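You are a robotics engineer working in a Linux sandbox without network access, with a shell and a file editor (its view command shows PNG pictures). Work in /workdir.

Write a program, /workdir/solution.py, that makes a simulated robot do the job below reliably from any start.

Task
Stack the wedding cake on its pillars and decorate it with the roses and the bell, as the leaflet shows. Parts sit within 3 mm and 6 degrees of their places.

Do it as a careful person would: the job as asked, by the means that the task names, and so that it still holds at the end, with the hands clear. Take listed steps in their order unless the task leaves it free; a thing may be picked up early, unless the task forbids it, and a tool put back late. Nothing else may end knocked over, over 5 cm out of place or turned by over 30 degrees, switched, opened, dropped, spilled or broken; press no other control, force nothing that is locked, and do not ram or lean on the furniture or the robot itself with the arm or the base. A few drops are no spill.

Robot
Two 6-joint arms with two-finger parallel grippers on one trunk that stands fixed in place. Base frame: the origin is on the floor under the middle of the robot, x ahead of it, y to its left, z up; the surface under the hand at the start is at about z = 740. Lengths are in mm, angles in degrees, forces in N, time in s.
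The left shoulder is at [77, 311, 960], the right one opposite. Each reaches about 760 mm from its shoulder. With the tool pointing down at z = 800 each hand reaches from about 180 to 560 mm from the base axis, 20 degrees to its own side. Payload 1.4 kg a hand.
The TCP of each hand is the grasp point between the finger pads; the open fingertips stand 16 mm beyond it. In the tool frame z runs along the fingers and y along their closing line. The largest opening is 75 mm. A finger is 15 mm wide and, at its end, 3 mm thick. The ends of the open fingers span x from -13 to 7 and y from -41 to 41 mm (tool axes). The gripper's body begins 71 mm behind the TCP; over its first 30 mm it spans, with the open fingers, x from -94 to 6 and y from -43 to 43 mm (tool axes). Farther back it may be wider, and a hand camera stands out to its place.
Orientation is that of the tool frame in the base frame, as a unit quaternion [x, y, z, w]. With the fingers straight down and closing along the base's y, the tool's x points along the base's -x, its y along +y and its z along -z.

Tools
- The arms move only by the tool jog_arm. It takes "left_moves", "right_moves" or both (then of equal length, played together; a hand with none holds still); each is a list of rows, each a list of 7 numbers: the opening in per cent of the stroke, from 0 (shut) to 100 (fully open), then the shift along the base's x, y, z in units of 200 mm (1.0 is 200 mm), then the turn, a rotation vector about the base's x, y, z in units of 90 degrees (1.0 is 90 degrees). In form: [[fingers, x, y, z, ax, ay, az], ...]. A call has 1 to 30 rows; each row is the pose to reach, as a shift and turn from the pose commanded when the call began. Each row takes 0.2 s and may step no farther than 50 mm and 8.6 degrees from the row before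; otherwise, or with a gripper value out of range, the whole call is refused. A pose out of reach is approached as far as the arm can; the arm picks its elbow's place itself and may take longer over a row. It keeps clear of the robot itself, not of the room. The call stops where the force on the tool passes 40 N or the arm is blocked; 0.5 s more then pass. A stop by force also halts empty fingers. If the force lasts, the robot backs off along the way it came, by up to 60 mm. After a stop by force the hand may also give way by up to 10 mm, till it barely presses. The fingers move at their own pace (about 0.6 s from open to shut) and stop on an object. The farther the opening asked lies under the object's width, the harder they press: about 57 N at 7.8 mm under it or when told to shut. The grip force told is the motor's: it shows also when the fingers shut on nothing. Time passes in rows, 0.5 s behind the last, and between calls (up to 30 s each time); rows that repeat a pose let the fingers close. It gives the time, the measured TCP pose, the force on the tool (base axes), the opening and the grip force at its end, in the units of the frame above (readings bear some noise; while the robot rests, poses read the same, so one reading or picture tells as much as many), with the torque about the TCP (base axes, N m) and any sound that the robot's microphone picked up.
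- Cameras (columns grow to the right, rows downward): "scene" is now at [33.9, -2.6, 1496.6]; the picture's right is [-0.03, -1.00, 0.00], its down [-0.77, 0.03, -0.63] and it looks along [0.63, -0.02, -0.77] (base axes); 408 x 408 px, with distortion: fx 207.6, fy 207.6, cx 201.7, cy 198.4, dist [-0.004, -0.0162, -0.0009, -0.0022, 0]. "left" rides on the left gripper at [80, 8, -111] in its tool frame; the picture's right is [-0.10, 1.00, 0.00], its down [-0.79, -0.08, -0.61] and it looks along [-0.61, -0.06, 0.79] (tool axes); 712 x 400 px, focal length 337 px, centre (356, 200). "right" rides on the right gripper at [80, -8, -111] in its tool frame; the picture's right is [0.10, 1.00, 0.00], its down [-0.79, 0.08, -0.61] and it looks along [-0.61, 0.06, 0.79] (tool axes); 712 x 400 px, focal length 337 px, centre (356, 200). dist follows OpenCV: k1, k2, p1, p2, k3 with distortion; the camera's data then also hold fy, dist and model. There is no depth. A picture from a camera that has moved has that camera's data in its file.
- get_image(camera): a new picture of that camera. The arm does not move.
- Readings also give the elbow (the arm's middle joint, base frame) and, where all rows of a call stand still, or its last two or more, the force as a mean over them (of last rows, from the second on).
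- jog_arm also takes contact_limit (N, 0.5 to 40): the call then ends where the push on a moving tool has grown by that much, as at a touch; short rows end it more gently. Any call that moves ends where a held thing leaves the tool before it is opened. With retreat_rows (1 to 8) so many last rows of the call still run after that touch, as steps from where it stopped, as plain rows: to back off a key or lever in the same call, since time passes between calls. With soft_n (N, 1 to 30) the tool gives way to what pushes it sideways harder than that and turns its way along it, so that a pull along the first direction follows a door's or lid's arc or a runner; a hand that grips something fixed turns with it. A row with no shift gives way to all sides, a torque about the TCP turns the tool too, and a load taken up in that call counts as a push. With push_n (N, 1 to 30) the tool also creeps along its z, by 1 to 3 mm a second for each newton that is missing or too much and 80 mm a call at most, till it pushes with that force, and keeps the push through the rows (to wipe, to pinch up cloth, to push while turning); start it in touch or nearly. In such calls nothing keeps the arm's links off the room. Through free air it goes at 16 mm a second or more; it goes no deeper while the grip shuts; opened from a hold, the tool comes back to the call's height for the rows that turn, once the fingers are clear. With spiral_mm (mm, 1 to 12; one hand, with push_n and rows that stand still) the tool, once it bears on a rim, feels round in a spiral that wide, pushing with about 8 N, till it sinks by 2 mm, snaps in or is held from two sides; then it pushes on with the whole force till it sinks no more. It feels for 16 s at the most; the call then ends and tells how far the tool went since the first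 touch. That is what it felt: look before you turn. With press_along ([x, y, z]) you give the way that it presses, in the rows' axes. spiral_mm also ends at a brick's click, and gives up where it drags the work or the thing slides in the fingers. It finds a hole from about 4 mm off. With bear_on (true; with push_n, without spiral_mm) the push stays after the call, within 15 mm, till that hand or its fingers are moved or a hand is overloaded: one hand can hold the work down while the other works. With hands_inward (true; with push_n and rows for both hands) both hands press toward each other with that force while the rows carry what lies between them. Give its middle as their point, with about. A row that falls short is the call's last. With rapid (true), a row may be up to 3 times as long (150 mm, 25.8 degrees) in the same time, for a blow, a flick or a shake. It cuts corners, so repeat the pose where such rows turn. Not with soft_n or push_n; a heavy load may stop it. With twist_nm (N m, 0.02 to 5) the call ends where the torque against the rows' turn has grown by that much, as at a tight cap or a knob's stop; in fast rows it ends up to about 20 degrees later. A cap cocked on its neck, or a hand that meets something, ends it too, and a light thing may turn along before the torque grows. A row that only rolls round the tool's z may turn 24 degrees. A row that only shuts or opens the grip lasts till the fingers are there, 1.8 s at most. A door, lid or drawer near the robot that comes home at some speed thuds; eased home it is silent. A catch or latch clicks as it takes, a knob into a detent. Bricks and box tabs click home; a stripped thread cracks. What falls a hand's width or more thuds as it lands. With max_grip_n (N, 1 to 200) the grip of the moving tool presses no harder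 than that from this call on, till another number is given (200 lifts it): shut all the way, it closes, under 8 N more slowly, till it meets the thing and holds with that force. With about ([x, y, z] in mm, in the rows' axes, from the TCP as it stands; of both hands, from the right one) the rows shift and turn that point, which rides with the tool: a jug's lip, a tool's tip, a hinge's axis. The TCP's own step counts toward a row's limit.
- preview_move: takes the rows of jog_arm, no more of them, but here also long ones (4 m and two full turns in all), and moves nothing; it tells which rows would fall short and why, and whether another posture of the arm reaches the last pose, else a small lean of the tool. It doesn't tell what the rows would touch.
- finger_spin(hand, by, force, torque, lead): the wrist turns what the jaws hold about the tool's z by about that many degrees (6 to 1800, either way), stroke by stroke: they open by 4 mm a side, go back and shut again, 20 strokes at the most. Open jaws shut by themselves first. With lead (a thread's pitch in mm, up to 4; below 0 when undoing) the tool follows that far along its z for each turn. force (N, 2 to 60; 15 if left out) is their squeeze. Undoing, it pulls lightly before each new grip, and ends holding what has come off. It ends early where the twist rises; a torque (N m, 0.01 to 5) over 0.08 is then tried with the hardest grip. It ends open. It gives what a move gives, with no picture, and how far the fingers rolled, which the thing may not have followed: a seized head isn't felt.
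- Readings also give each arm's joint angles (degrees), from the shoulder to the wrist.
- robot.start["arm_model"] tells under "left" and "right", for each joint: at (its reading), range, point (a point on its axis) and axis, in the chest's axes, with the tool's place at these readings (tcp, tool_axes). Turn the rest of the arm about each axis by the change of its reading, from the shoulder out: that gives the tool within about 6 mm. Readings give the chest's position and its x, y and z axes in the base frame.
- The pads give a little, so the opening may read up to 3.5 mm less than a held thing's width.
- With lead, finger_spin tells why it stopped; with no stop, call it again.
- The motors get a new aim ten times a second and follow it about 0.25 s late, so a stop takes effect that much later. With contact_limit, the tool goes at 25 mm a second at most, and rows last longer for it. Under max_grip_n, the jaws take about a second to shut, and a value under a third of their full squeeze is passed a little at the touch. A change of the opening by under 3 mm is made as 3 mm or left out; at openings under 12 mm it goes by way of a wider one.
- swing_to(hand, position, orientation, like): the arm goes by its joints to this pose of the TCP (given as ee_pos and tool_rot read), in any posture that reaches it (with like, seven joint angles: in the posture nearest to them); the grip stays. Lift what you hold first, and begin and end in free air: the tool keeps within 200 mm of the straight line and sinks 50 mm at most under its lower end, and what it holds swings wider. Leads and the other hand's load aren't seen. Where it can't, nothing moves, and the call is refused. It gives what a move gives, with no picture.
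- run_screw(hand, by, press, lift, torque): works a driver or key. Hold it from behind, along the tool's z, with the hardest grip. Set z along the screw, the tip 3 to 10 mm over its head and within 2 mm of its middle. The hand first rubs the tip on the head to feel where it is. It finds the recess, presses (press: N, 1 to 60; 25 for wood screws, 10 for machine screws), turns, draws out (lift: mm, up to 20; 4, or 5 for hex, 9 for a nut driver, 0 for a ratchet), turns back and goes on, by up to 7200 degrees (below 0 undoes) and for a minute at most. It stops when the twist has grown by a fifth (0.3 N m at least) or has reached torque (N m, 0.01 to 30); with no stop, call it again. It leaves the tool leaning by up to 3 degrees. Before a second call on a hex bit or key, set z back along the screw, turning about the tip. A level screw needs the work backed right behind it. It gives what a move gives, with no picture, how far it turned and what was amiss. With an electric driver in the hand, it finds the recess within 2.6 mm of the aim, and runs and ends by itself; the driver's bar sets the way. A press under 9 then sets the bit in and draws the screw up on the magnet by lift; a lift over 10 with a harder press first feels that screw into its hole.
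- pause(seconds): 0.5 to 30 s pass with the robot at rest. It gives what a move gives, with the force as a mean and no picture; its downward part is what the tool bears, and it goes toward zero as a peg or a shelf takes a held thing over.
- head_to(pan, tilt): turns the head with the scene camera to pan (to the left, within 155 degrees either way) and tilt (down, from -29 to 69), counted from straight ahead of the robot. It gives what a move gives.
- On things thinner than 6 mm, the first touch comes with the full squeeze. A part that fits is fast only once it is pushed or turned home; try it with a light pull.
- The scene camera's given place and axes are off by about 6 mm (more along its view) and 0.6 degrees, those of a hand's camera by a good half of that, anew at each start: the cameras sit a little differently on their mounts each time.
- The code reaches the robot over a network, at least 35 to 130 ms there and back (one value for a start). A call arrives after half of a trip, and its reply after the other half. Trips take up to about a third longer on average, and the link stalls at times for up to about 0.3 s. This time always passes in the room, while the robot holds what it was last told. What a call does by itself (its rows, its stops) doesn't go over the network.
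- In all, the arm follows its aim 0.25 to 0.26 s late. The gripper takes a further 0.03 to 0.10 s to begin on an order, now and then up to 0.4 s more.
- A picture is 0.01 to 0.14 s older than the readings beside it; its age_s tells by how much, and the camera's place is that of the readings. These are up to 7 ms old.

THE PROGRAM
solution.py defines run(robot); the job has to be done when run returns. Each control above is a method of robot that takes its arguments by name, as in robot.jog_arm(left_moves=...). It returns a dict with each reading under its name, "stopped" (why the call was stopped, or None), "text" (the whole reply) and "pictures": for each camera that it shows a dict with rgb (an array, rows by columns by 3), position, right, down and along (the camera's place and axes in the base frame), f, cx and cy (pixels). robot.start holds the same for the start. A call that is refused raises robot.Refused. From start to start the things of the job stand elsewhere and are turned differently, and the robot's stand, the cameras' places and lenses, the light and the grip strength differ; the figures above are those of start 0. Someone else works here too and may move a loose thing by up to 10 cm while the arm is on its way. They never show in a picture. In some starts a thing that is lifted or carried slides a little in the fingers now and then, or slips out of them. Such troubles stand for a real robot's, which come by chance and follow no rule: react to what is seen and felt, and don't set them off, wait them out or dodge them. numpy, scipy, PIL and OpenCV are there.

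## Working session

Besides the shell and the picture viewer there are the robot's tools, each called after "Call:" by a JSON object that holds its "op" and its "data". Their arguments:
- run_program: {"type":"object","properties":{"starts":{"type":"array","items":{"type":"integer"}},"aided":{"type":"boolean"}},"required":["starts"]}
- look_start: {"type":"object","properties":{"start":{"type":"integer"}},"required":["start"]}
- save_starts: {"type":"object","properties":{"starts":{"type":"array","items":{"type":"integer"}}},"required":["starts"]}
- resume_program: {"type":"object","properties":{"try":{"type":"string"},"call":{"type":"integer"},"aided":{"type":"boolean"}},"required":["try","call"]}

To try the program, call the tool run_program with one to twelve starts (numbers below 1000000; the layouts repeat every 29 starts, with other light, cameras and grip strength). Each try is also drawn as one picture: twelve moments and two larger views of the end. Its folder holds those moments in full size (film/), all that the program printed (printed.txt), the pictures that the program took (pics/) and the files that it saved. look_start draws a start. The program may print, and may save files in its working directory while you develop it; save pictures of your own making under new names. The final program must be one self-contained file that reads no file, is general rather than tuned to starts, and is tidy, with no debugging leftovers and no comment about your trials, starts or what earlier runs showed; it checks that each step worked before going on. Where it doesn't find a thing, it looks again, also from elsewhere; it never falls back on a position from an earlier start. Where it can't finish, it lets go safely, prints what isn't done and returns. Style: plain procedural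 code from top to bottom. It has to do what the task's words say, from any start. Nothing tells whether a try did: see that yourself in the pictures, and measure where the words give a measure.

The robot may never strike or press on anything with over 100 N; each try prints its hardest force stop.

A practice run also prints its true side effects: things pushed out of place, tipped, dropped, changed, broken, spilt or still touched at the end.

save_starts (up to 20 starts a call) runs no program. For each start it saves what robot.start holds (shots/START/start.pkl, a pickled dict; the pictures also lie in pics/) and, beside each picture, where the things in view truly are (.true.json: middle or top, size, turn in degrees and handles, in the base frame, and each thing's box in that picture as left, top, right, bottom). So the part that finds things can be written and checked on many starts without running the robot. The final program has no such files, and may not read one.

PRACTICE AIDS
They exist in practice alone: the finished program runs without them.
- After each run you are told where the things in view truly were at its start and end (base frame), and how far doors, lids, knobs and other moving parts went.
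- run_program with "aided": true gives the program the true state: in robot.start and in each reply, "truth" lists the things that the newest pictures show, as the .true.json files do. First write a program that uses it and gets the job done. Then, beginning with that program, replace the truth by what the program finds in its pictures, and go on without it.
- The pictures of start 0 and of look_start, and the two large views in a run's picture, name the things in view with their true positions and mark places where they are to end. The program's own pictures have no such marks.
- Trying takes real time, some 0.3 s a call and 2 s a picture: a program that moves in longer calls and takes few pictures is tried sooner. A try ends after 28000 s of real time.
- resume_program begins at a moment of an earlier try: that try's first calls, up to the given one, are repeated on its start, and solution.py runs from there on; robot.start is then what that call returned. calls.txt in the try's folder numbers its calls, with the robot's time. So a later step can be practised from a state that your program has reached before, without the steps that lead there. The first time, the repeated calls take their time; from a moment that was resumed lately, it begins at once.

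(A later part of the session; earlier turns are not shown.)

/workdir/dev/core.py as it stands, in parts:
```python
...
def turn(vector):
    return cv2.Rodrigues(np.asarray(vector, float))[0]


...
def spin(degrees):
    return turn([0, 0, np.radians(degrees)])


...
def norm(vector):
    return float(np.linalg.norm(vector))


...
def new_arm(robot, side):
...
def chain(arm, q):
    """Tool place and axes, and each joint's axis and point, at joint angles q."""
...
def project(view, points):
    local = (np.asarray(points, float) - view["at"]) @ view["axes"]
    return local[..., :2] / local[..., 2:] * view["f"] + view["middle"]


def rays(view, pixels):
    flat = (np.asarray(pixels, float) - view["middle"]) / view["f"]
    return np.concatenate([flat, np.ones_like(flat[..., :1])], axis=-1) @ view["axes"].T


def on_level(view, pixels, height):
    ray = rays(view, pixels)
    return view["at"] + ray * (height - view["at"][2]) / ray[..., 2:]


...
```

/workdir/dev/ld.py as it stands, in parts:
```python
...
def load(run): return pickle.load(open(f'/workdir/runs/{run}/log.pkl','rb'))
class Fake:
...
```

```bash
cd /workdir; cat dev/cal.py dev/dbg.py dev/ld.py dev/views.py dev/mont.py; sed -n '/^def run/,$p' solution.py
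```

```text
def calibrate(arms, cake, yaw):
    """Fit both arms' errors to pictures of the bottom tier's holes. Returns the tier's place and yaw."""
    sightings = []
    for arm in arms:
        s, views = arm["sign"], []
        set_fingers(arm, 75, rows=1)
        for x, y, z, heading, pitch in [(-20, 90, 950, -70, 15), (-30, 80, 885, -65, 30), (-50, 30, 920, -30, 10), (-60, 0, 880, 0, 18), (-80, 30, 910, 15, 5)]:
            place = np.array([cake[0] + x, cake[1] + s * y, z])
            pitch = next(p for p in range(pitch, 60, 4) if to_reading(arm, place, attitude(s * heading, p)))
            travel(arm, place, attitude(s * heading, pitch))
            views.append(look(arm))
        travel(arm, [300, s * 330, 980], attitude(0, 10))
        find_lens(arm, views)
        for view in views:
            view = placed(arm, view, arm["errors"])
            spots = dark_spots(view)
            pairing = match(on_level(view, spots, BOTTOM_TOP), BOTTOM_HOLES, cake, yaw, 60, 40)
            if pairing and len(pairing[0]) >= 4:
                seen, holes = np.array(pairing[0]).T
                sightings.append((arms.index(arm), view, spots[seen], holes))
    prior = np.r_[arms[0]["errors"], arms[1]["errors"], cake[:2], yaw]
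    spread = np.r_[np.tile(np.r_[[0.6, 1, 1, 1, 1, 2], 0.01, 0.04, 0.05, 0.2, 0.4, 0.4, [0.3] * 3], 2), 5, 5, 3]
    play_spread = np.r_[0.7, 0.7, 0.3, np.radians([0.1, 0.1, 0.25])]

    def misfit(x):
        values = prior + x[:33] * spread
        holes = BOTTOM_HOLES @ spin(values[32]).T + [values[30], values[31], BOTTOM_TOP]
        parts = [x]
        for (k, view, spots, which), loose in zip(sightings, x[33:].reshape(-1, 6) * play_spread):
            view = placed(arms[k], view, values[15 * k:15 * k + 15])
            view = dict(view, at=view["at"] + loose[:3], axes=turn(loose[3:]) @ view["axes"])
            parts.append((project(view, holes[which]) - spots).ravel() / 0.3)
        return np.concatenate(parts)

    fit = least_squares(misfit, np.zeros(33 + 6 * len(sightings)), loss="soft_l1", f_scale=2, max_nfev=15)
    values = prior + fit.x[:33] * spread
    if fit.cost > 100:
        print("bad", fit.cost)
        return None
    arms[0]["errors"], arms[1]["errors"] = values[:15], values[15:30]
    print("cal", [(s[0], len(s[3])) for s in sightings], fit.cost, values[30:], "\n", values[:15], arms[0]["lens"], "\n", values[15:30], arms[1]["lens"])
    return np.array([values[30], values[31], BOTTOM_TOP]), values[32]


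# ======== dev logging
import pickle
np.set_printoptions(suppress=True, linewidth=200, precision=2)
LOG = []
_look, _play = look, play
def look(arm, tag=None):
    v = _look(arm)
    LOG.append(dict(kind='view', side=arm['side'], tag=tag, width=arm['width'], lens=arm['lens'].copy(), view=dict(v, rgb=v['rgb'].astype(np.uint8))))
    return v
def play(arm, poses, **o):
    r = _play(arm, poses, **o)
    LOG.append(dict(kind='play', side=arm['side'], aim=poses[-1], read=arm['read'], q=arm['q'], force=arm['force'], width=arm['width'], stop=r))
    if r: print('STOP', arm['side'], r)
    return r
def save(**k):
    pickle.dump(dict(log=LOG, **k), open('log.pkl', 'wb'))
def show(arm, t=''):
    p, r = true_pose(arm)
    print(t, arm['side'], 'true', p.round(1), 'lag', (arm['read'][0] - arm['aim'][0]).round(1), np.degrees(turn_of(arm['read'][1] @ arm['aim'][1].T)).round(1), 'F', arm['force'], 'w', arm['width'], 'q', np.degrees(arm['q']).round())
def truth(robot):
    return robot.get_image(camera='scene').get('truth')
def thing(robot, name):
    return [t for t in truth(robot) if t['name'] == name][0]
def dev_start(robot):
    L, R = new_arm(robot, 'left'), new_arm(robot, 'right')
    travel(R, [300, -400, 980], attitude(0, 10))
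    for _ in range(2):
        t = thing(robot, 'bottom tier')
        r = calibrate([R, L], np.array(t['centre'][:2]), t['yaw'] + 90)
        if r: return L, R, r[0], r[1]
def tr(arm, p, a, tag=None):
    try:
        travel(arm, p, a); show(arm)
        if tag: return look(arm, tag)
    except Failed as e: print(e)
import sys,pickle
import numpy as np
np.set_printoptions(suppress=True,linewidth=200,precision=2)
def load(run): return pickle.load(open(f'/workdir/runs/{run}/log.pkl','rb'))
class Fake:
    def __init__(s,n=0): s.start=pickle.load(open(f'/workdir/shots/{n}/start.pkl','rb'))
import sys; sys.path.insert(0,'/workdir/dev')
from ld import *
import cv2
# views.py run cols scale tagregex [first last] 
import re
run,cols,scale,rx=sys.argv[1],int(sys.argv[2]),float(sys.argv[3]),sys.argv[4]
V=[(i,l) for i,l in enumerate([l for l in load(run)['log'] if l['kind']=='view']) if re.search(rx,'%s %s'%(l['side'],l['tag']))]
if len(sys.argv)>5: V=[v for v in V if int(sys.argv[5])<=v[0]<=int(sys.argv[6])]
ims=[]
for i,l in V:
    im=l['view']['rgb'][::-1,::-1,::-1].copy()
    im=cv2.resize(im,None,fx=scale,fy=scale,interpolation=cv2.INTER_CUBIC if scale>1 else cv2.INTER_AREA)
    cv2.putText(im,'%d %s %s'%(i,l['side'],l['tag']),(4,14),0,0.5,(255,0,0),1); ims.append(im)
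while len(ims)%cols: ims.append(np.zeros_like(ims[0]))
cv2.imwrite('/workdir/tmp/m.png',np.vstack([np.hstack(ims[i:i+cols]) for i in range(0,len(ims),cols)]))
import sys,cv2,numpy as np
# usage: mont.py out cols scale rot files...
out,cols,scale,rot=sys.argv[1],int(sys.argv[2]),float(sys.argv[3]),int(sys.argv[4])
ims=[]
for f in sys.argv[5:]:
    im=cv2.imread(f)
    if rot: im=im[::-1,::-1]
    im=cv2.resize(im,None,fx=scale,fy=scale,interpolation=cv2.INTER_CUBIC if scale>1 else cv2.INTER_AREA)
    cv2.putText(im,f.split('/')[-1][:-4],(4,14),0,0.5,(255,0,0),1)
    ims.append(im)
H=max(i.shape[0] for i in ims);W=max(i.shape[1] for i in ims)
ims=[cv2.copyMakeBorder(i,0,H-i.shape[0],0,W-i.shape[1],0) for i in ims]
while len(ims)%cols: ims.append(np.zeros_like(ims[0]))
cv2.imwrite(out,np.vstack([np.hstack(ims[i:i+cols]) for i in range(0,len(ims),cols)]))
def run(robot):
    try:
        L,R,cake,yaw=dev_start(robot)
        t=thing(robot,'middle tier'); c=np.array(t['centre'][:2]+[0.]); print(t)
        head=-66; d=spin(head)[:,0]
        tr(R,[330,60,860],attitude(75,35))
        tr(L,*flat(c-100*d+[0,0,830],head,30,-90))
        for pit in (30,20,14,10,7):
            try:
                travel(L,*flat(c-100*d+[0,0,800],head,pit,-90))
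                move(L,*flat(c-100*d+[0,0,770],head,pit,-90),10)
            except Failed as e:
                print(pit,e); continue
            o=[]
            for k in range(16):
                st=shift(L,[0,0,-3]); lag=L['read'][0][2]-L['aim'][0][2]
                o.append('%.1f/%.1f/%.0f'%(low_tip(L)[2],lag,L['force'][2]))
                if st or lag>9: break
            print(pit,' '.join(o)); show(L)
            look(L,'p%d'%pit); look(R,'p%d'%pit)
            shift(L,[0,0,40])
    finally:
        save()
```

```bash
cd /workdir; python3 dev/views.py 009_start0 2 0.9 ' p'; ls runs/009_start0 runs/009_start0/film; cat runs/009_start0/printed.txt | tail -30
```

```text
runs/009_start0:
calls.txt
film
film.png
log.pkl
pics
printed.txt
solution.py

runs/009_start0/film:
00_0s.png
01_8s.png
02_23s.png
03_35s.png
04_43s.png
05_54s.png
06_70s.png
07_80s.png
08_91s.png
09_102s.png
10_114s.png
11_125s.png
cal [(0, 9), (0, 8), (0, 9)] 3.679817781875524 [408.9  -26.82  -0.4 ] 
 [ 0.09 -0.27 -0.2  -0.4   0.81  1.13 -0.    0.06 -0.    0.42  0.55  0.4   0.1  -0.06  0.07] [  85.51   -9.79 -113.11] 
 [ 0.    0.    0.    0.    0.    0.   -0.    0.05  0.    0.45  0.6   0.4  -0.    0.    0.  ] [  74.44    9.8  -104.15]
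{'name': 'middle tier', 'centre': [357.0, 212.0, 773.0], 'size': [144.0, 144.0, 66.0], 'yaw': -93.0, 'tilt': 0, 'foot_top_z': [740.0, 806.0]}
 right true [330.7  58.9 861.7] lag [ 0.7 -1.1  1.7] [-0.   0.  -0.4] F [ 0.4 -1.6  0.7] w 75.0 q [ 50.  24. 106.  17.  75. -22.]
 left true [319.3 297.6 873. ] lag [ 0.3  0.  -0.1] [ 0.4  0.1 -0.3] F [ 1.3 -0.1  0.5] w 75.0 q [-31.  22. 126.  45.  31. -15.]
30 767.6/0.5/2 765.1/1.0/1 761.8/0.7/0 758.5/0.4/1 755.8/0.7/2 753.0/0.9/1 749.8/0.7/0 746.0/0.0/1 742.8/-0.2/0 741.1/1.1/1 737.6/0.6/1 734.1/0.1/-2 733.6/2.6/4 733.7/5.6/5 733.2/8.2/6 732.8/10.9/8
 left true [319.4 297.8 775.9] lag [ 0.7  0.4 10.9] [-1.4  0.4  1. ] F [-3.1  1.8  8.1] w 74.8 q [-32.  41. 128.  24.  30. -14.]
20 767.7/0.8/0 764.8/0.9/1 761.2/0.3/0 757.7/-0.2/0 755.2/0.3/0 752.7/0.8/2 749.6/0.7/1 746.2/0.3/1 743.4/0.5/1 740.6/0.7/3 738.0/1.1/1 734.7/0.8/1 733.8/2.8/3 734.2/6.2/6 734.4/9.3/6
 left true [317.2 304.  777.7] lag [ 1.6 -0.2  9.3] [-0.4 -0.5  0.2] F [-3.6 -1.2  6.4] w 74.5 q [-35.  50. 121.  38.  22. -31.]
14 767.7/0.7/0 764.4/0.4/0 762.0/1.0/1 758.8/0.8/0 756.0/1.0/1 752.2/0.3/1 749.7/0.8/1 746.9/1.0/1 743.5/0.6/1 741.7/1.7/2 742.0/4.9/4 742.1/7.9/7 742.7/11.4/9
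 left true [314.8 307.5 785.5] lag [ 1.  -0.9 11.4] [-0.9 -0.   0.3] F [-3.1 -2.2  8.6] w 74.5 q [-37.  55. 115.  54.  18. -45.]
10 767.5/0.5/2 764.8/0.8/1 761.5/0.5/4 759.2/1.2/1 757.2/2.2/2 757.0/5.0/3 756.9/7.9/5 757.6/11.6/7
 left true [313.  311.3 800.3] lag [ 0.3  0.1 11.6] [-0.2  0.8 -0.2] F [-1.8 -3.3  6.9] w 75.0 q [-38.  57. 111.  66.  17. -55.]
7 771.1/4.0/2 771.2/7.1/5 772.4/11.3/6
 left true [312.2 313.6 814.5] lag [ 0.3  0.2 11.3] [-0.8  0.7 -0.2] F [-0.9 -1.5  5.8] w 75.0 q [-39.  60. 108.  78.  16. -66.]
```

View /workdir/tmp/m.png

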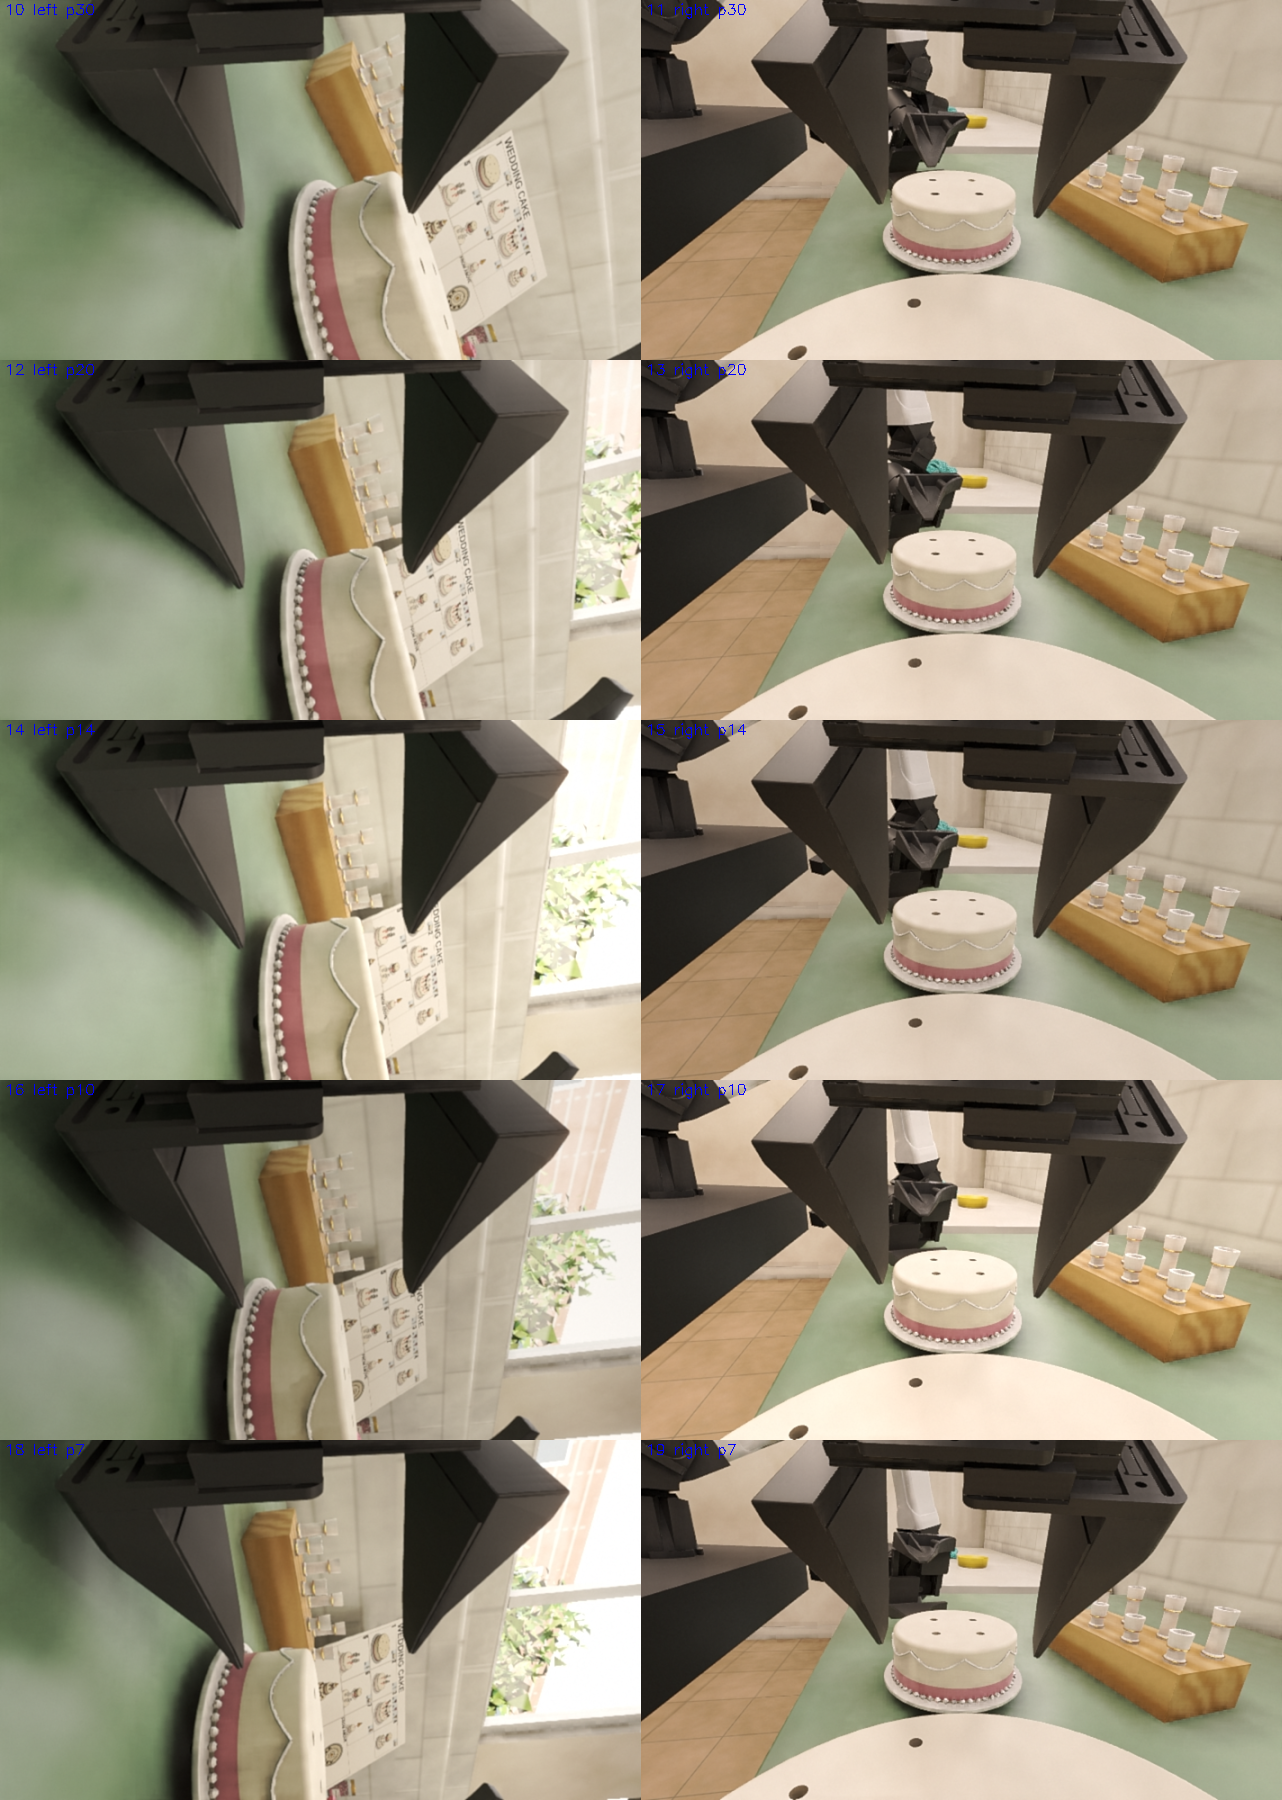

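View /workdir/start0/pics/000_scene.png

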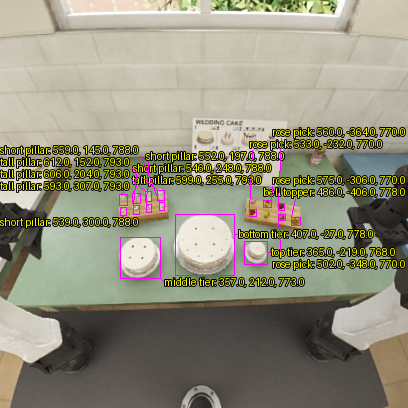

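```bash
cd /workdir; cat > tmp/a.py <<'E'
import sys; sys.path.insert(0,'/workdir/dev')
from ld import *
exec(open('/workdir/dev/core.py').read())
L=new_arm(Fake(0),'left')
print(Fake(0).start['arm_model']['left'])
for q in ([-32,41,128,24,30,-14],[-35,50,121,38,22,-31],[-37,55,115,54,18,-45],[-38,57,111,66,17,-55],[-39,60,108,78,16,-66]):
    p,r,ax,pts=chain(L,np.radians(q))
    print(q,p.round()); print(np.c_[pts,ax].round(2))
E
python3 tmp/a.py; python3 -c "
import cv2
for f in ['09_102s','10_114s','11_125s']: print(cv2.imread('/workdir/runs/009_start0/film/'+f+'.png').shape)"
```

```text
{'at': [-31.8, 5.15, 0.0, 98.13, 76.18, 90.72, -31.74], 'range': [[-148.0, 173.0], [-88.0, 118.0], [0.0, 0.0], [2.0, 175.0], [-88.0, 88.0], [2.0, 178.0], [-118.0, 118.0]], 'point': [[60.0, 300.0, -40.9], [77.0, 310.5, 0.0], [77.0, 310.5, 0.0], [97.2, 323.0, 262.9], [311.5, 455.9, 265.0], [345.7, 477.1, 191.4], [312.2, 456.9, 155.8]], 'axis': [[0.0, 0.0, -1.0], [-0.527, 0.8499, 0.0], [0.0, 0.0, 0.0], [-0.527, 0.8499, 0.0], [-0.527, 0.8499, 0.0], [0.8499, 0.5269, 0.0094], [-0.0014, -0.0157, 0.9999]], 'slides': [False, False, False, False, False, False, False], 'tcp': [268.3, 458.9, 24.7], 'tool_axes': [[-1.0, -0.001, -0.0014], [-0.001, 0.9999, 0.0157], [0.0014, 0.0157, -0.9999]]}
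[-32, 41, 128, 24, 30, -14] [320. 299. 778.]
[[  60.1   300.    919.2     0.      0.     -1.  ]
 [  77.06  310.56  960.1    -0.53    0.85    0.  ]
 [ 223.98  402.34 1159.28   -0.53    0.85    0.  ]
 [ 313.52  458.32  930.29   -0.53    0.85   -0.  ]
 [ 332.09  469.91  849.31    0.83    0.52   -0.22]
 [ 312.28  421.58  840.99   -0.36    0.79    0.49]]
[-35, 50, 121, 38, 22, -31] [316. 301. 778.]
[[  60.1   300.    919.2     0.      0.     -1.  ]
 [  76.49  311.43  960.1    -0.57    0.82    0.  ]
 [ 242.17  427.43 1129.73   -0.57    0.82    0.  ]
 [ 322.07  483.39  897.19   -0.57    0.82    0.  ]
 [ 321.02  482.66  813.32    0.72    0.5    -0.48]
 [ 306.23  432.44  820.87   -0.38    0.86    0.33]]
[-37, 55, 115, 54, 18, -45] [315. 306. 791.]
[[  60.1   300.    919.2     0.      0.     -1.  ]
 [  76.08  312.    960.1    -0.6     0.8     0.  ]
 [ 248.81  442.14 1111.46   -0.6     0.8     0.  ]
 [ 329.93  503.29  880.65   -0.6     0.8     0.  ]
 [ 311.61  489.48  799.97    0.57    0.43   -0.69]
 [ 303.04  441.08  819.52   -0.4     0.89    0.22]]
[-38, 57, 111, 66, 17, -55] [316. 312. 805.]
[[  60.1   300.    919.2     0.      0.     -1.  ]
 [  75.87  312.27  960.1    -0.62    0.79    0.  ]
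 [ 250.35  448.58 1103.82   -0.62    0.79   -0.  ]
 [ 336.7   516.06  876.7    -0.62    0.79   -0.  ]
 [ 307.85  493.52  801.23    0.46    0.36   -0.81]
 [ 303.73  447.56  827.07   -0.4     0.9     0.17]]
[-39, 60, 108, 78, 16, -66] [314. 314. 817.]
[[  60.1   300.    919.2     0.      0.     -1.  ]
 [  75.65  312.55  960.1    -0.63    0.78    0.  ]
 [ 253.34  456.42 1092.03   -0.63    0.78    0.  ]
 [ 338.49  525.4   864.92   -0.63    0.78   -0.  ]
 [ 298.48  492.99  798.7     0.32    0.26   -0.91]
 [ 300.39  450.97  830.78   -0.41    0.91    0.11]]
(400, 640, 3)
(400, 640, 3)
(400, 640, 3)
```

View /workdir/runs/009_start0/film.png

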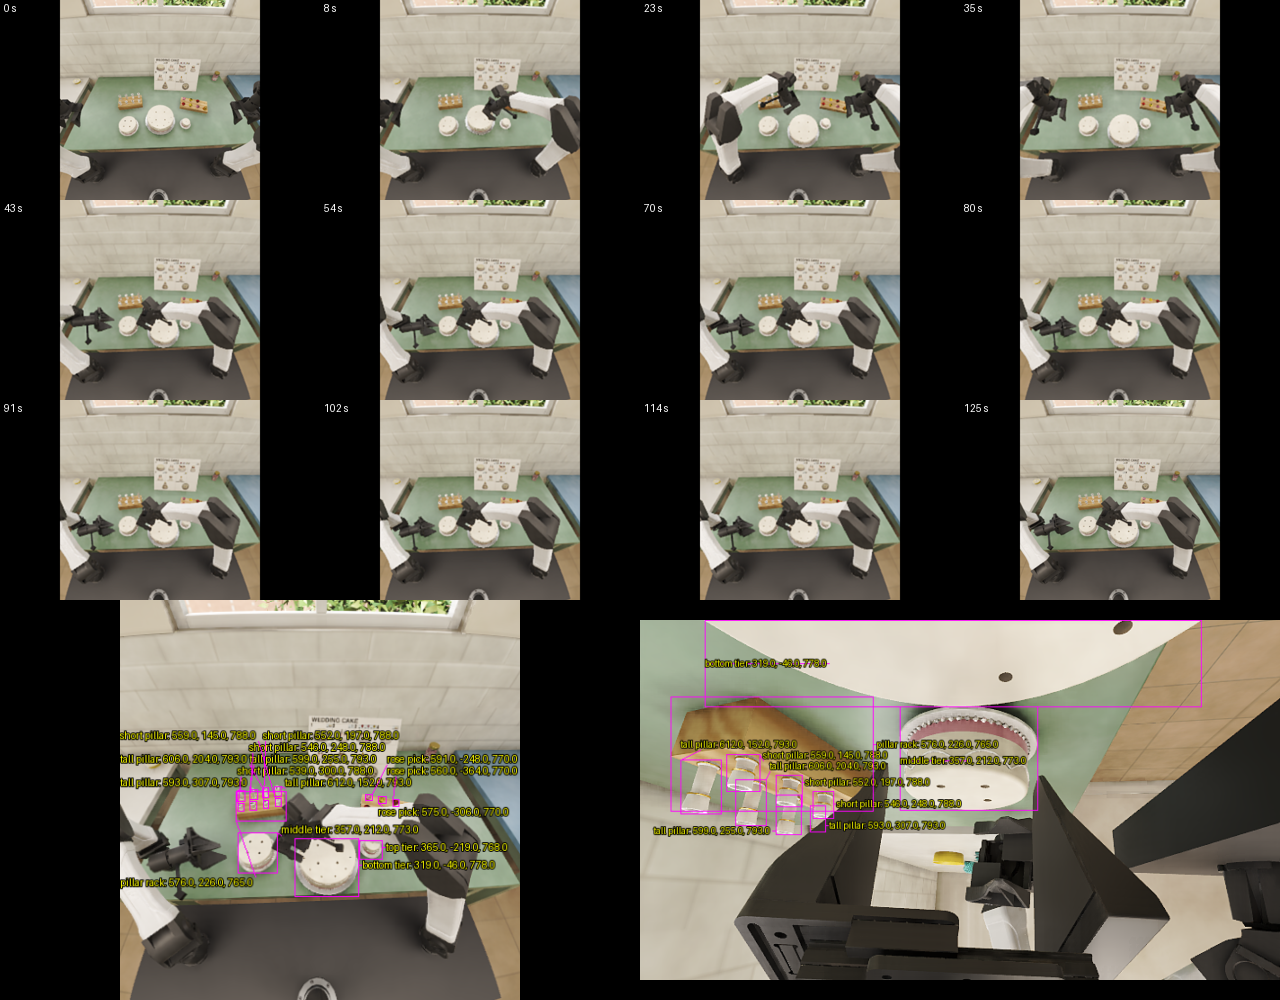

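```bash
cd /workdir; cat > tmp/a.py <<'E'
import sys; sys.path.insert(0,'/workdir/dev')
from ld import *
import cv2
V=[l for l in load('009_start0')['log'] if l['kind']=='view']
ims=[]
for i in (12,14):
    im=V[i]['view']['rgb'][::-1,::-1,::-1][150:400,230:480]
    im=cv2.rotate(im,cv2.ROTATE_90_COUNTERCLOCKWISE)
    im=(255*(im/255.)**0.6).astype(np.uint8)
    ims.append(cv2.resize(im,None,fx=3,fy=3,interpolation=cv2.INTER_CUBIC))
a=np.hstack(ims)
im=V[15]['view']['rgb'][::-1,::-1,::-1][170:320,230:480]
b=cv2.resize(im,None,fx=6,fy=6,interpolation=cv2.INTER_CUBIC)
cv2.imwrite('tmp/m.png',np.vstack([a,b]))
E
python3 tmp/a.py; head -20 runs/009_start0/calls.txt; ls runs/009_start0/pics | head -50 | tr '\n' ' '
```

```text
1 1.6 s jog_arm
2 1.8 s get_image
3 2.6 s jog_arm
4 6.1 s jog_arm
5 6.4 s get_image
6 8.1 s jog_arm
7 8.2 s get_image
8 10.7 s jog_arm
9 10.8 s get_image
10 12.9 s jog_arm
11 13.1 s get_image
12 14.8 s jog_arm
13 14.9 s get_image
14 17.8 s jog_arm
15 18.9 s jog_arm
16 22.9 s jog_arm
17 23.1 s get_image
18 24.8 s jog_arm
19 24.9 s get_image
20 27.4 s jog_arm
000_left.json 000_left.png 000_right.json 000_right.png 000_scene.json 000_scene.png 002_scene.json 002_scene.png 005_right.json 005_right.png 008_right.json 008_right.png 010_right.json 010_right.png 012_right.json 012_right.png 015_right.json 015_right.png 020_left.json 020_left.png 022_left.json 022_left.png 024_left.json 024_left.png 027_left.json 027_left.png 029_left.json 029_left.png 032_scene.json 032_scene.png 057_left.json 057_left.png 058_right.json 058_right.png 081_left.json 081_left.png 082_right.json 082_right.png 103_left.json 103_left.png 104_right.json 104_right.png 118_left.json 118_left.png 119_right.json 119_right.png 127_left.json 127_left.png 128_right.json 128_right.png 
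```

View /workdir/tmp/m.png

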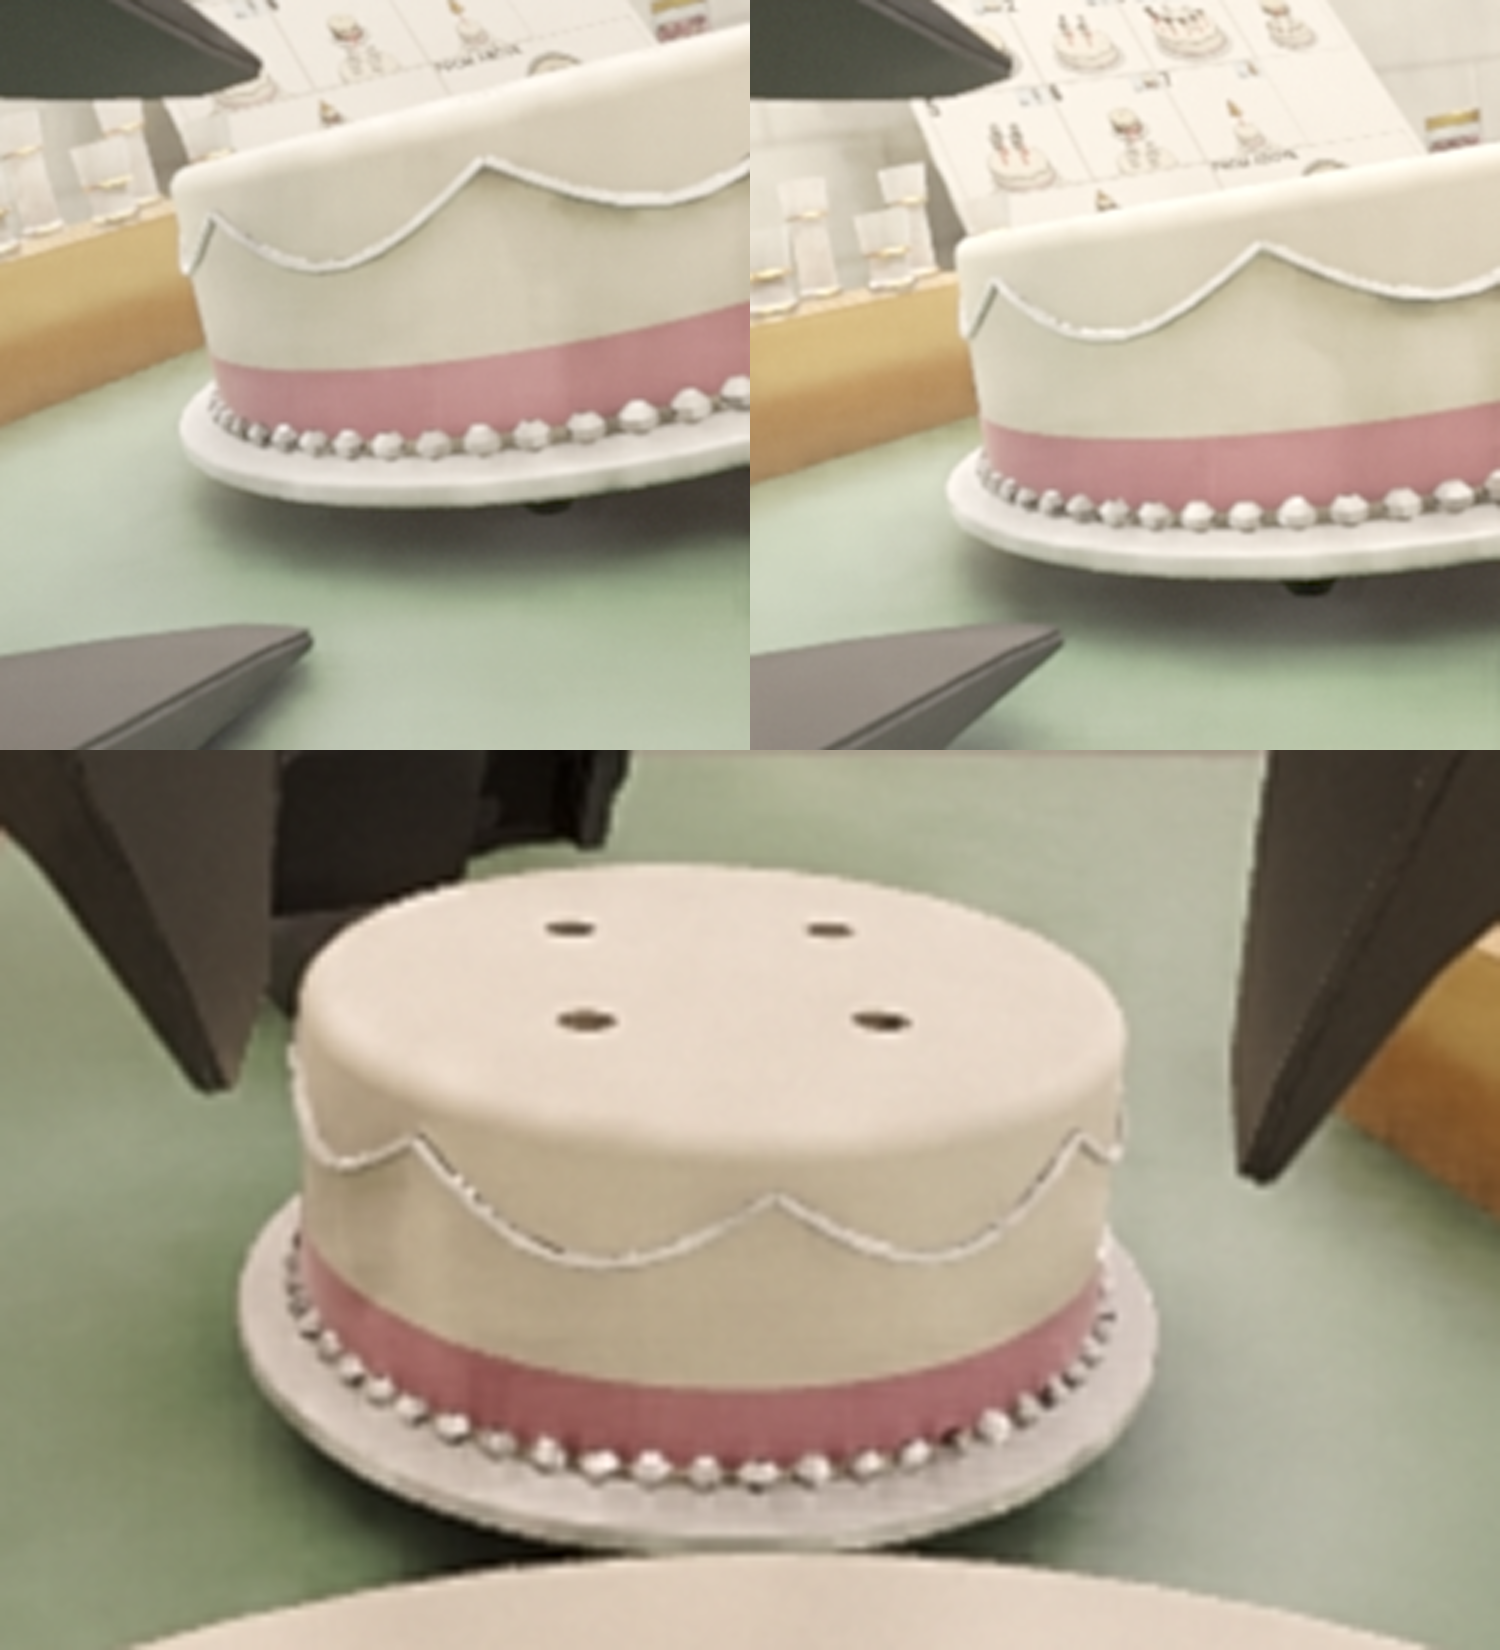

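```bash
cd /workdir; cat > tmp/a.py <<'E'
import sys; sys.path.insert(0,'/workdir/dev')
from ld import *
exec(open('/workdir/dev/core.py').read())
V=[l for l in load('009_start0')['log'] if l['kind']=='view']
v=V[15]['view']; v['rgb']=v['rgb'].astype(np.float32)
def px(x,y): # zoomed -> raw
    return np.array([711-(230+(x+.5)/6-.5), 399-(170+(y-750+.5)/6-.5)])
H=np.array([px(570,928),px(829,930),px(586,1020),px(881,1021)])
for z in (804,806,808): 
    p=on_level(v,H,z); print(z,p.mean(0),[round(norm(p[a]-p[b]),1) for a,b in ((0,1),(2,3),(0,2),(1,3))])
print(v['at'])
# left view 14
v=V[14]['view']
def pl(x,y):
    x=(x-750+.5)/3-.5; y=(y+.5)/3-.5
    # undo ccw rotation of 250x250
    c=249-y; r=x
    return np.array([711-(230+c),399-(150+r)])
rim_bottom=[(975,528),(1030,552),(1100,567),(1200,577),(1280,578),(1400,574),(1490,565)]
rim_top=[(1100,551),(1200,561),(1280,561),(1400,556),(1490,547)]
rib=[(1000,428),(1100,437),(1200,438),(1300,430),(1400,418),(1490,404)]
top=[(1000,227),(1100,208),(1200,191),(1300,174),(1400,159),(1490,146)]
foot=(1310,595)
from scipy.optimize import least_squares
def circ(v,c,r,z):
    a=np.linspace(0,2*np.pi,3000); P=np.c_[c[0]+r*np.cos(a),c[1]+r*np.sin(a),np.full_like(a,z)]
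    return project(v,P)
def d(v,c,r,z,pts):
    C=circ(v,c,r,z); return [np.min(np.linalg.norm(C-pl(*p),axis=1)) for p in pts]
for dz in (4,6.5,9):
  def f(x):
    w=dict(v,at=v['at']+[0,0,dz],axes=turn(np.radians([x[5],x[6],0]))@v['axes'])
    c=x[:2]
    ft=np.array([c[0],c[1],740])+spin(-3)@[-32.5,32.5,0]
    ft=ft+ (w['at']-ft)*[1,1,0]/norm((w['at']-ft)[:2])*2.5
    return np.r_[d(w,c,72,x[2],rim_bottom),d(w,c,72,x[3],rim_top),d(w,c,60,x[4],rib),d(w,c,58,806,top),project(w,ft)-pl(*foot)]
  r=least_squares(f,[357,212,750,754,768,0,0],diff_step=1e-3,x_scale=1); print(dz,r.x,r.cost, v['at'])
E
python3 tmp/a.py; python3 dev/views.py 007_start0 3 0.6 '.' ; python3 -c "
import sys; sys.path.insert(0,'/workdir/dev')
from ld import *
d=load('007_start0'); print(d.keys() if isinstance(d,dict) else type(d))"; ls runs/007_start0 runs/007_start0/pics | head -80 | tr '\n' ' '
```

```text
804 [359.2  220.58 804.  ] [43.4, 43.4, 43.6, 44.0]
806 [358.11 214.78 806.  ] [42.5, 42.5, 42.8, 43.1]
808 [357.02 208.97 808.  ] [41.7, 41.7, 41.9, 42.2]
[304.09 -72.87 905.16]
4 [344.09 211.12 751.81 754.05 769.13  -3.19   1.33] 12.716328161338348 [204.86 371.91 800.03]
6.5 [344.96 210.29 752.15 754.44 769.74  -2.81   1.77] 10.790478720241548 [204.86 371.91 800.03]
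9 [346.56 208.73 750.95 753.41 768.72  -1.88   2.1 ] 16.445967366487015 [204.86 371.91 800.03]
dict_keys(['log'])
runs/007_start0: calls.txt film film.png log.pkl pics printed.txt solution.py  runs/007_start0/pics: 000_left.json 000_left.png 000_right.json 000_right.png 000_scene.json 000_scene.png 003_right.json 003_right.png 006_right.json 006_right.png 008_right.json 008_right.png 010_right.json 010_right.png 013_right.json 013_right.png 018_left.json 018_left.png 021_left.json 021_left.png 023_left.json 023_left.png 025_left.json 025_left.png 028_left.json 028_left.png 032_right.json 032_right.png 034_right.json 034_right.png 
```

```bash
cd /workdir; cat > tmp/a.py <<'E'
import sys; sys.path.insert(0,'/workdir/dev')
from ld import *
import cv2
V=[l for l in load('007_start0')['log'] if l['kind']=='view']
print([(i,l['side'],l['tag'],l['width']) for i,l in enumerate(V)])
sel=[V[0],V[-2],V[-1]]
ims=[]
for l in sel:
    im=l['view']['rgb'][::-1,::-1,::-1][:280]
    im=(255*(im/255.)**0.5).astype(np.uint8)
    ims.append(cv2.resize(im,None,fx=2,fy=2,interpolation=cv2.INTER_CUBIC))
cv2.imwrite('tmp/m.png',np.vstack(ims)); print(sel[-1]['lens'])
E
python3 tmp/a.py
```

```text
[(0, 'right', None, 75.0), (1, 'right', None, 75.0), (2, 'right', None, 75.0), (3, 'right', None, 75.0), (4, 'right', None, 75.0), (5, 'left', None, 75.0), (6, 'left', None, 75.0), (7, 'left', None, 75.0), (8, 'left', None, 75.0), (9, 'left', None, 75.0), (10, 'right', 'w40', 40.0), (11, 'right', 'w12', 12.0)]
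[  85.44   -9.8  -113.13]
```

View /workdir/tmp/m.png

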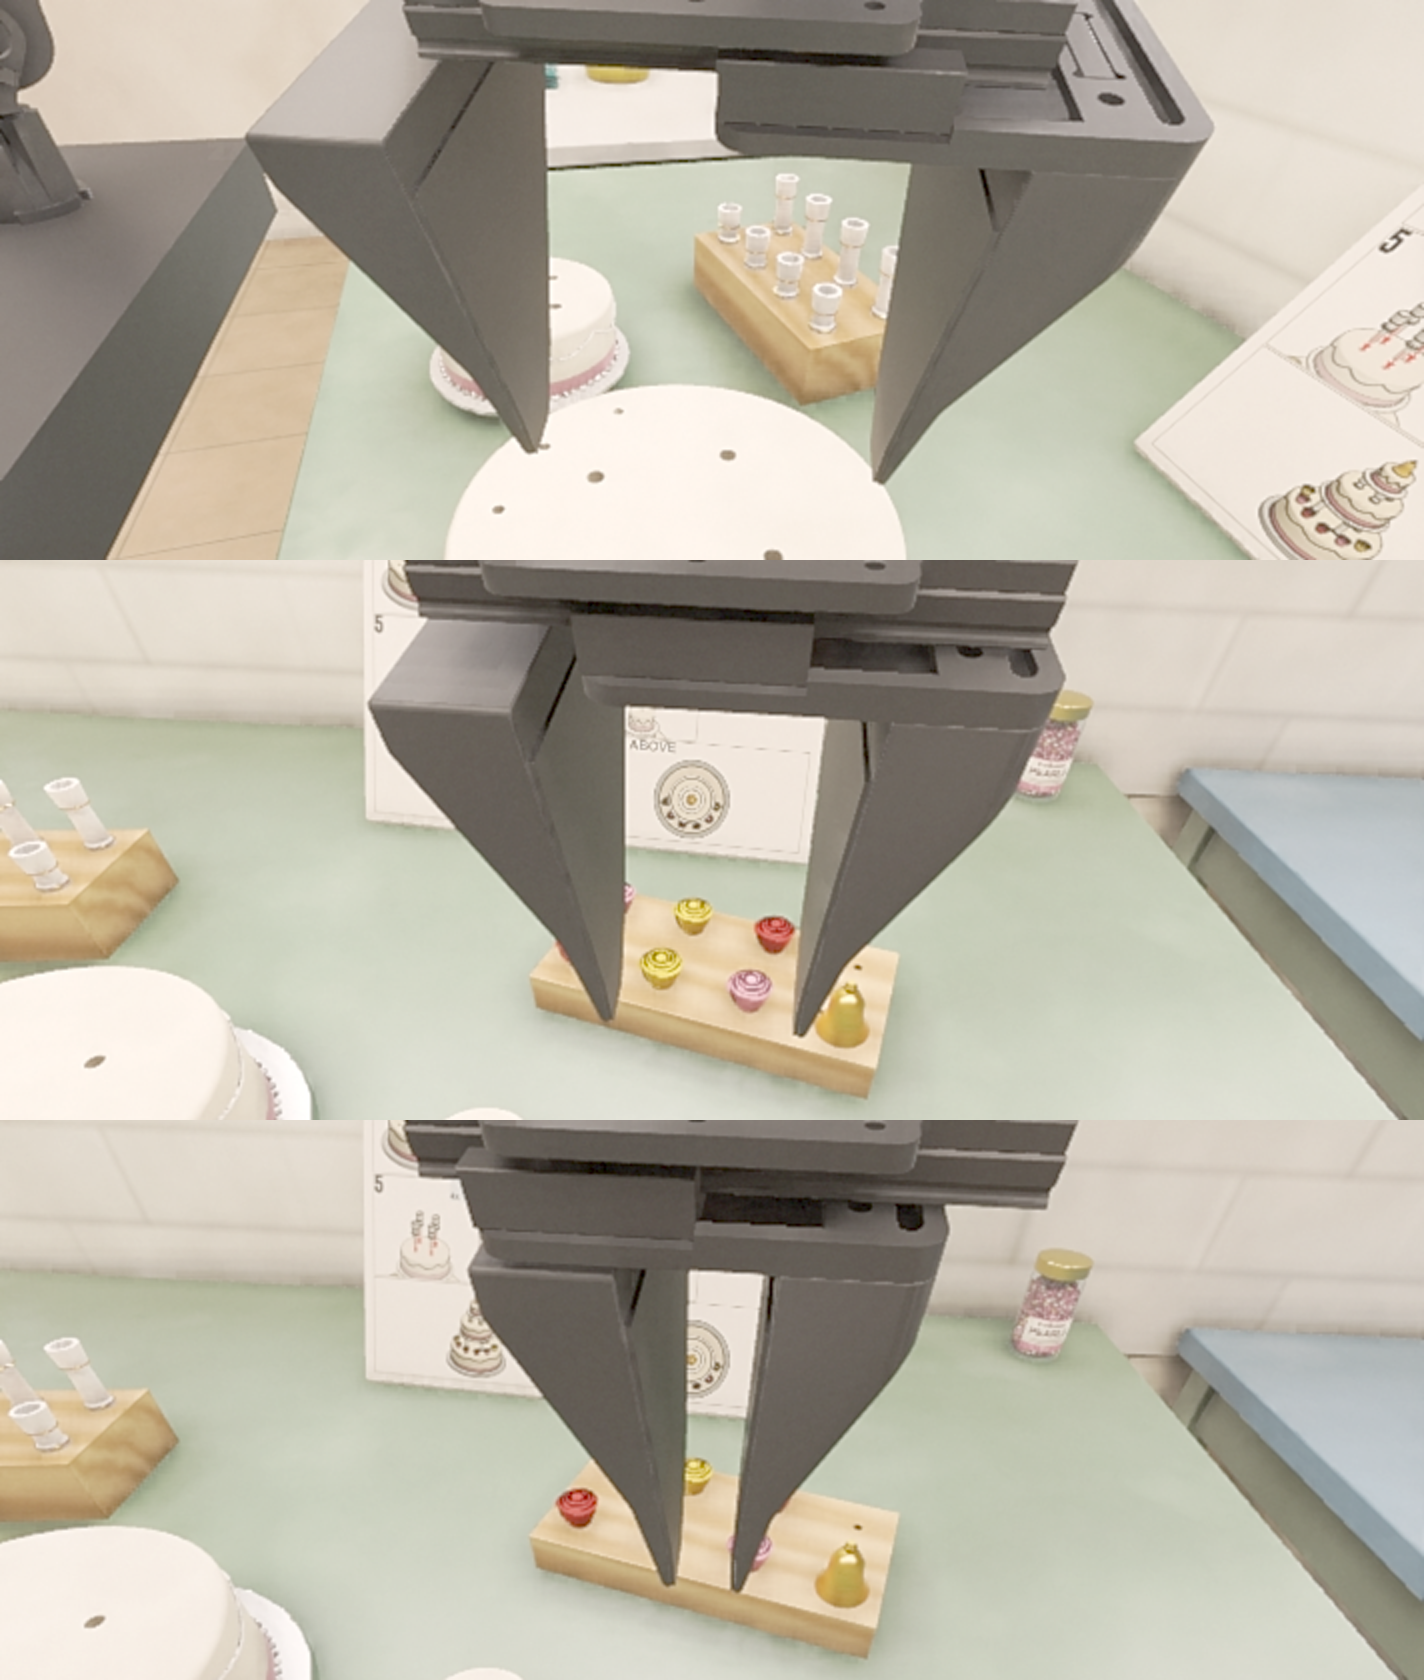

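```bash
cd /workdir; cat > tmp/a.py <<'E'
import sys; sys.path.insert(0,'/workdir/dev')
from ld import *
exec(open('/workdir/dev/core.py').read())
R=new_arm(Fake(0),'right'); lens=np.array([85.44,-9.8,-113.13])
v=dict(middle=np.array([355.5,199.5]),f=336.7,axes=R['mount_axes'])
def ray(x,y): return rays(v,[711-((x+.5)/2-.5),399-((y+.5)/2-.5)])
def tri(a,b,s):
    ra,rb=ray(*a),ray(*b)
    # P75 = lens+ta ra ; P75 - s*31.5 y = lens+tb rb
    t=np.linalg.lstsq(np.c_[ra,-rb],np.array([0,s*31.5,0]),rcond=None)[0]
    return lens+t[0]*ra
for n,a,b,s in [('outer',(248,137),(470,150),1),('knee',(275,188),(482,213),1),('tip',(533,452),(670,464),1),('inner',(385,140),(613,153),1),('pad',(415,192),(628,205),1),
   ('kinkR',(940,412),(775,400),-1),('tipR',(880,483),(738,469),-1),('outerR',(1213,127),(948,92),-1),('kneeR',(1150,240),(920,222),-1)]:
    print(n,tri(a,b,s))
# inner-face outline, on plane y=37.5
for p in [(545,60),(548,200),(549,350),(549,415),(540,450),(525,440),(500,385),(460,290),(415,192)]:
    r=ray(*p); print(p, lens+r*(37.5-lens[1])/r[1])
E
python3 tmp/a.py
```

```text
outer [  6.44  62.3  -61.74]
knee [  6.38  62.87 -53.46]
tip [ 5.35 38.93 15.56]
inner [  6.04  42.69 -62.19]
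pad [  5.88  41.51 -53.88]
kinkR [  4.68 -45.77  -9.87]
tipR [  5.7  -39.4   15.86]
outerR [  5.73 -61.63 -69.83]
kneeR [  5.36 -62.96 -52.9 ]
(545, 60) [-49.33  37.5  -46.92]
(548, 200) [-34.01  37.5  -24.18]
(549, 350) [-14.17  37.5    2.35]
(549, 415) [-4.6 37.5 14.6]
(540, 450) [ 4.62 37.5  15.63]
(525, 440) [ 8.96 37.5   5.25]
(500, 385) [ 10.13  37.5  -14.76]
(460, 290) [ 10.78  37.5  -39.47]
(415, 192) [ 12.11  37.5  -58.52]
```

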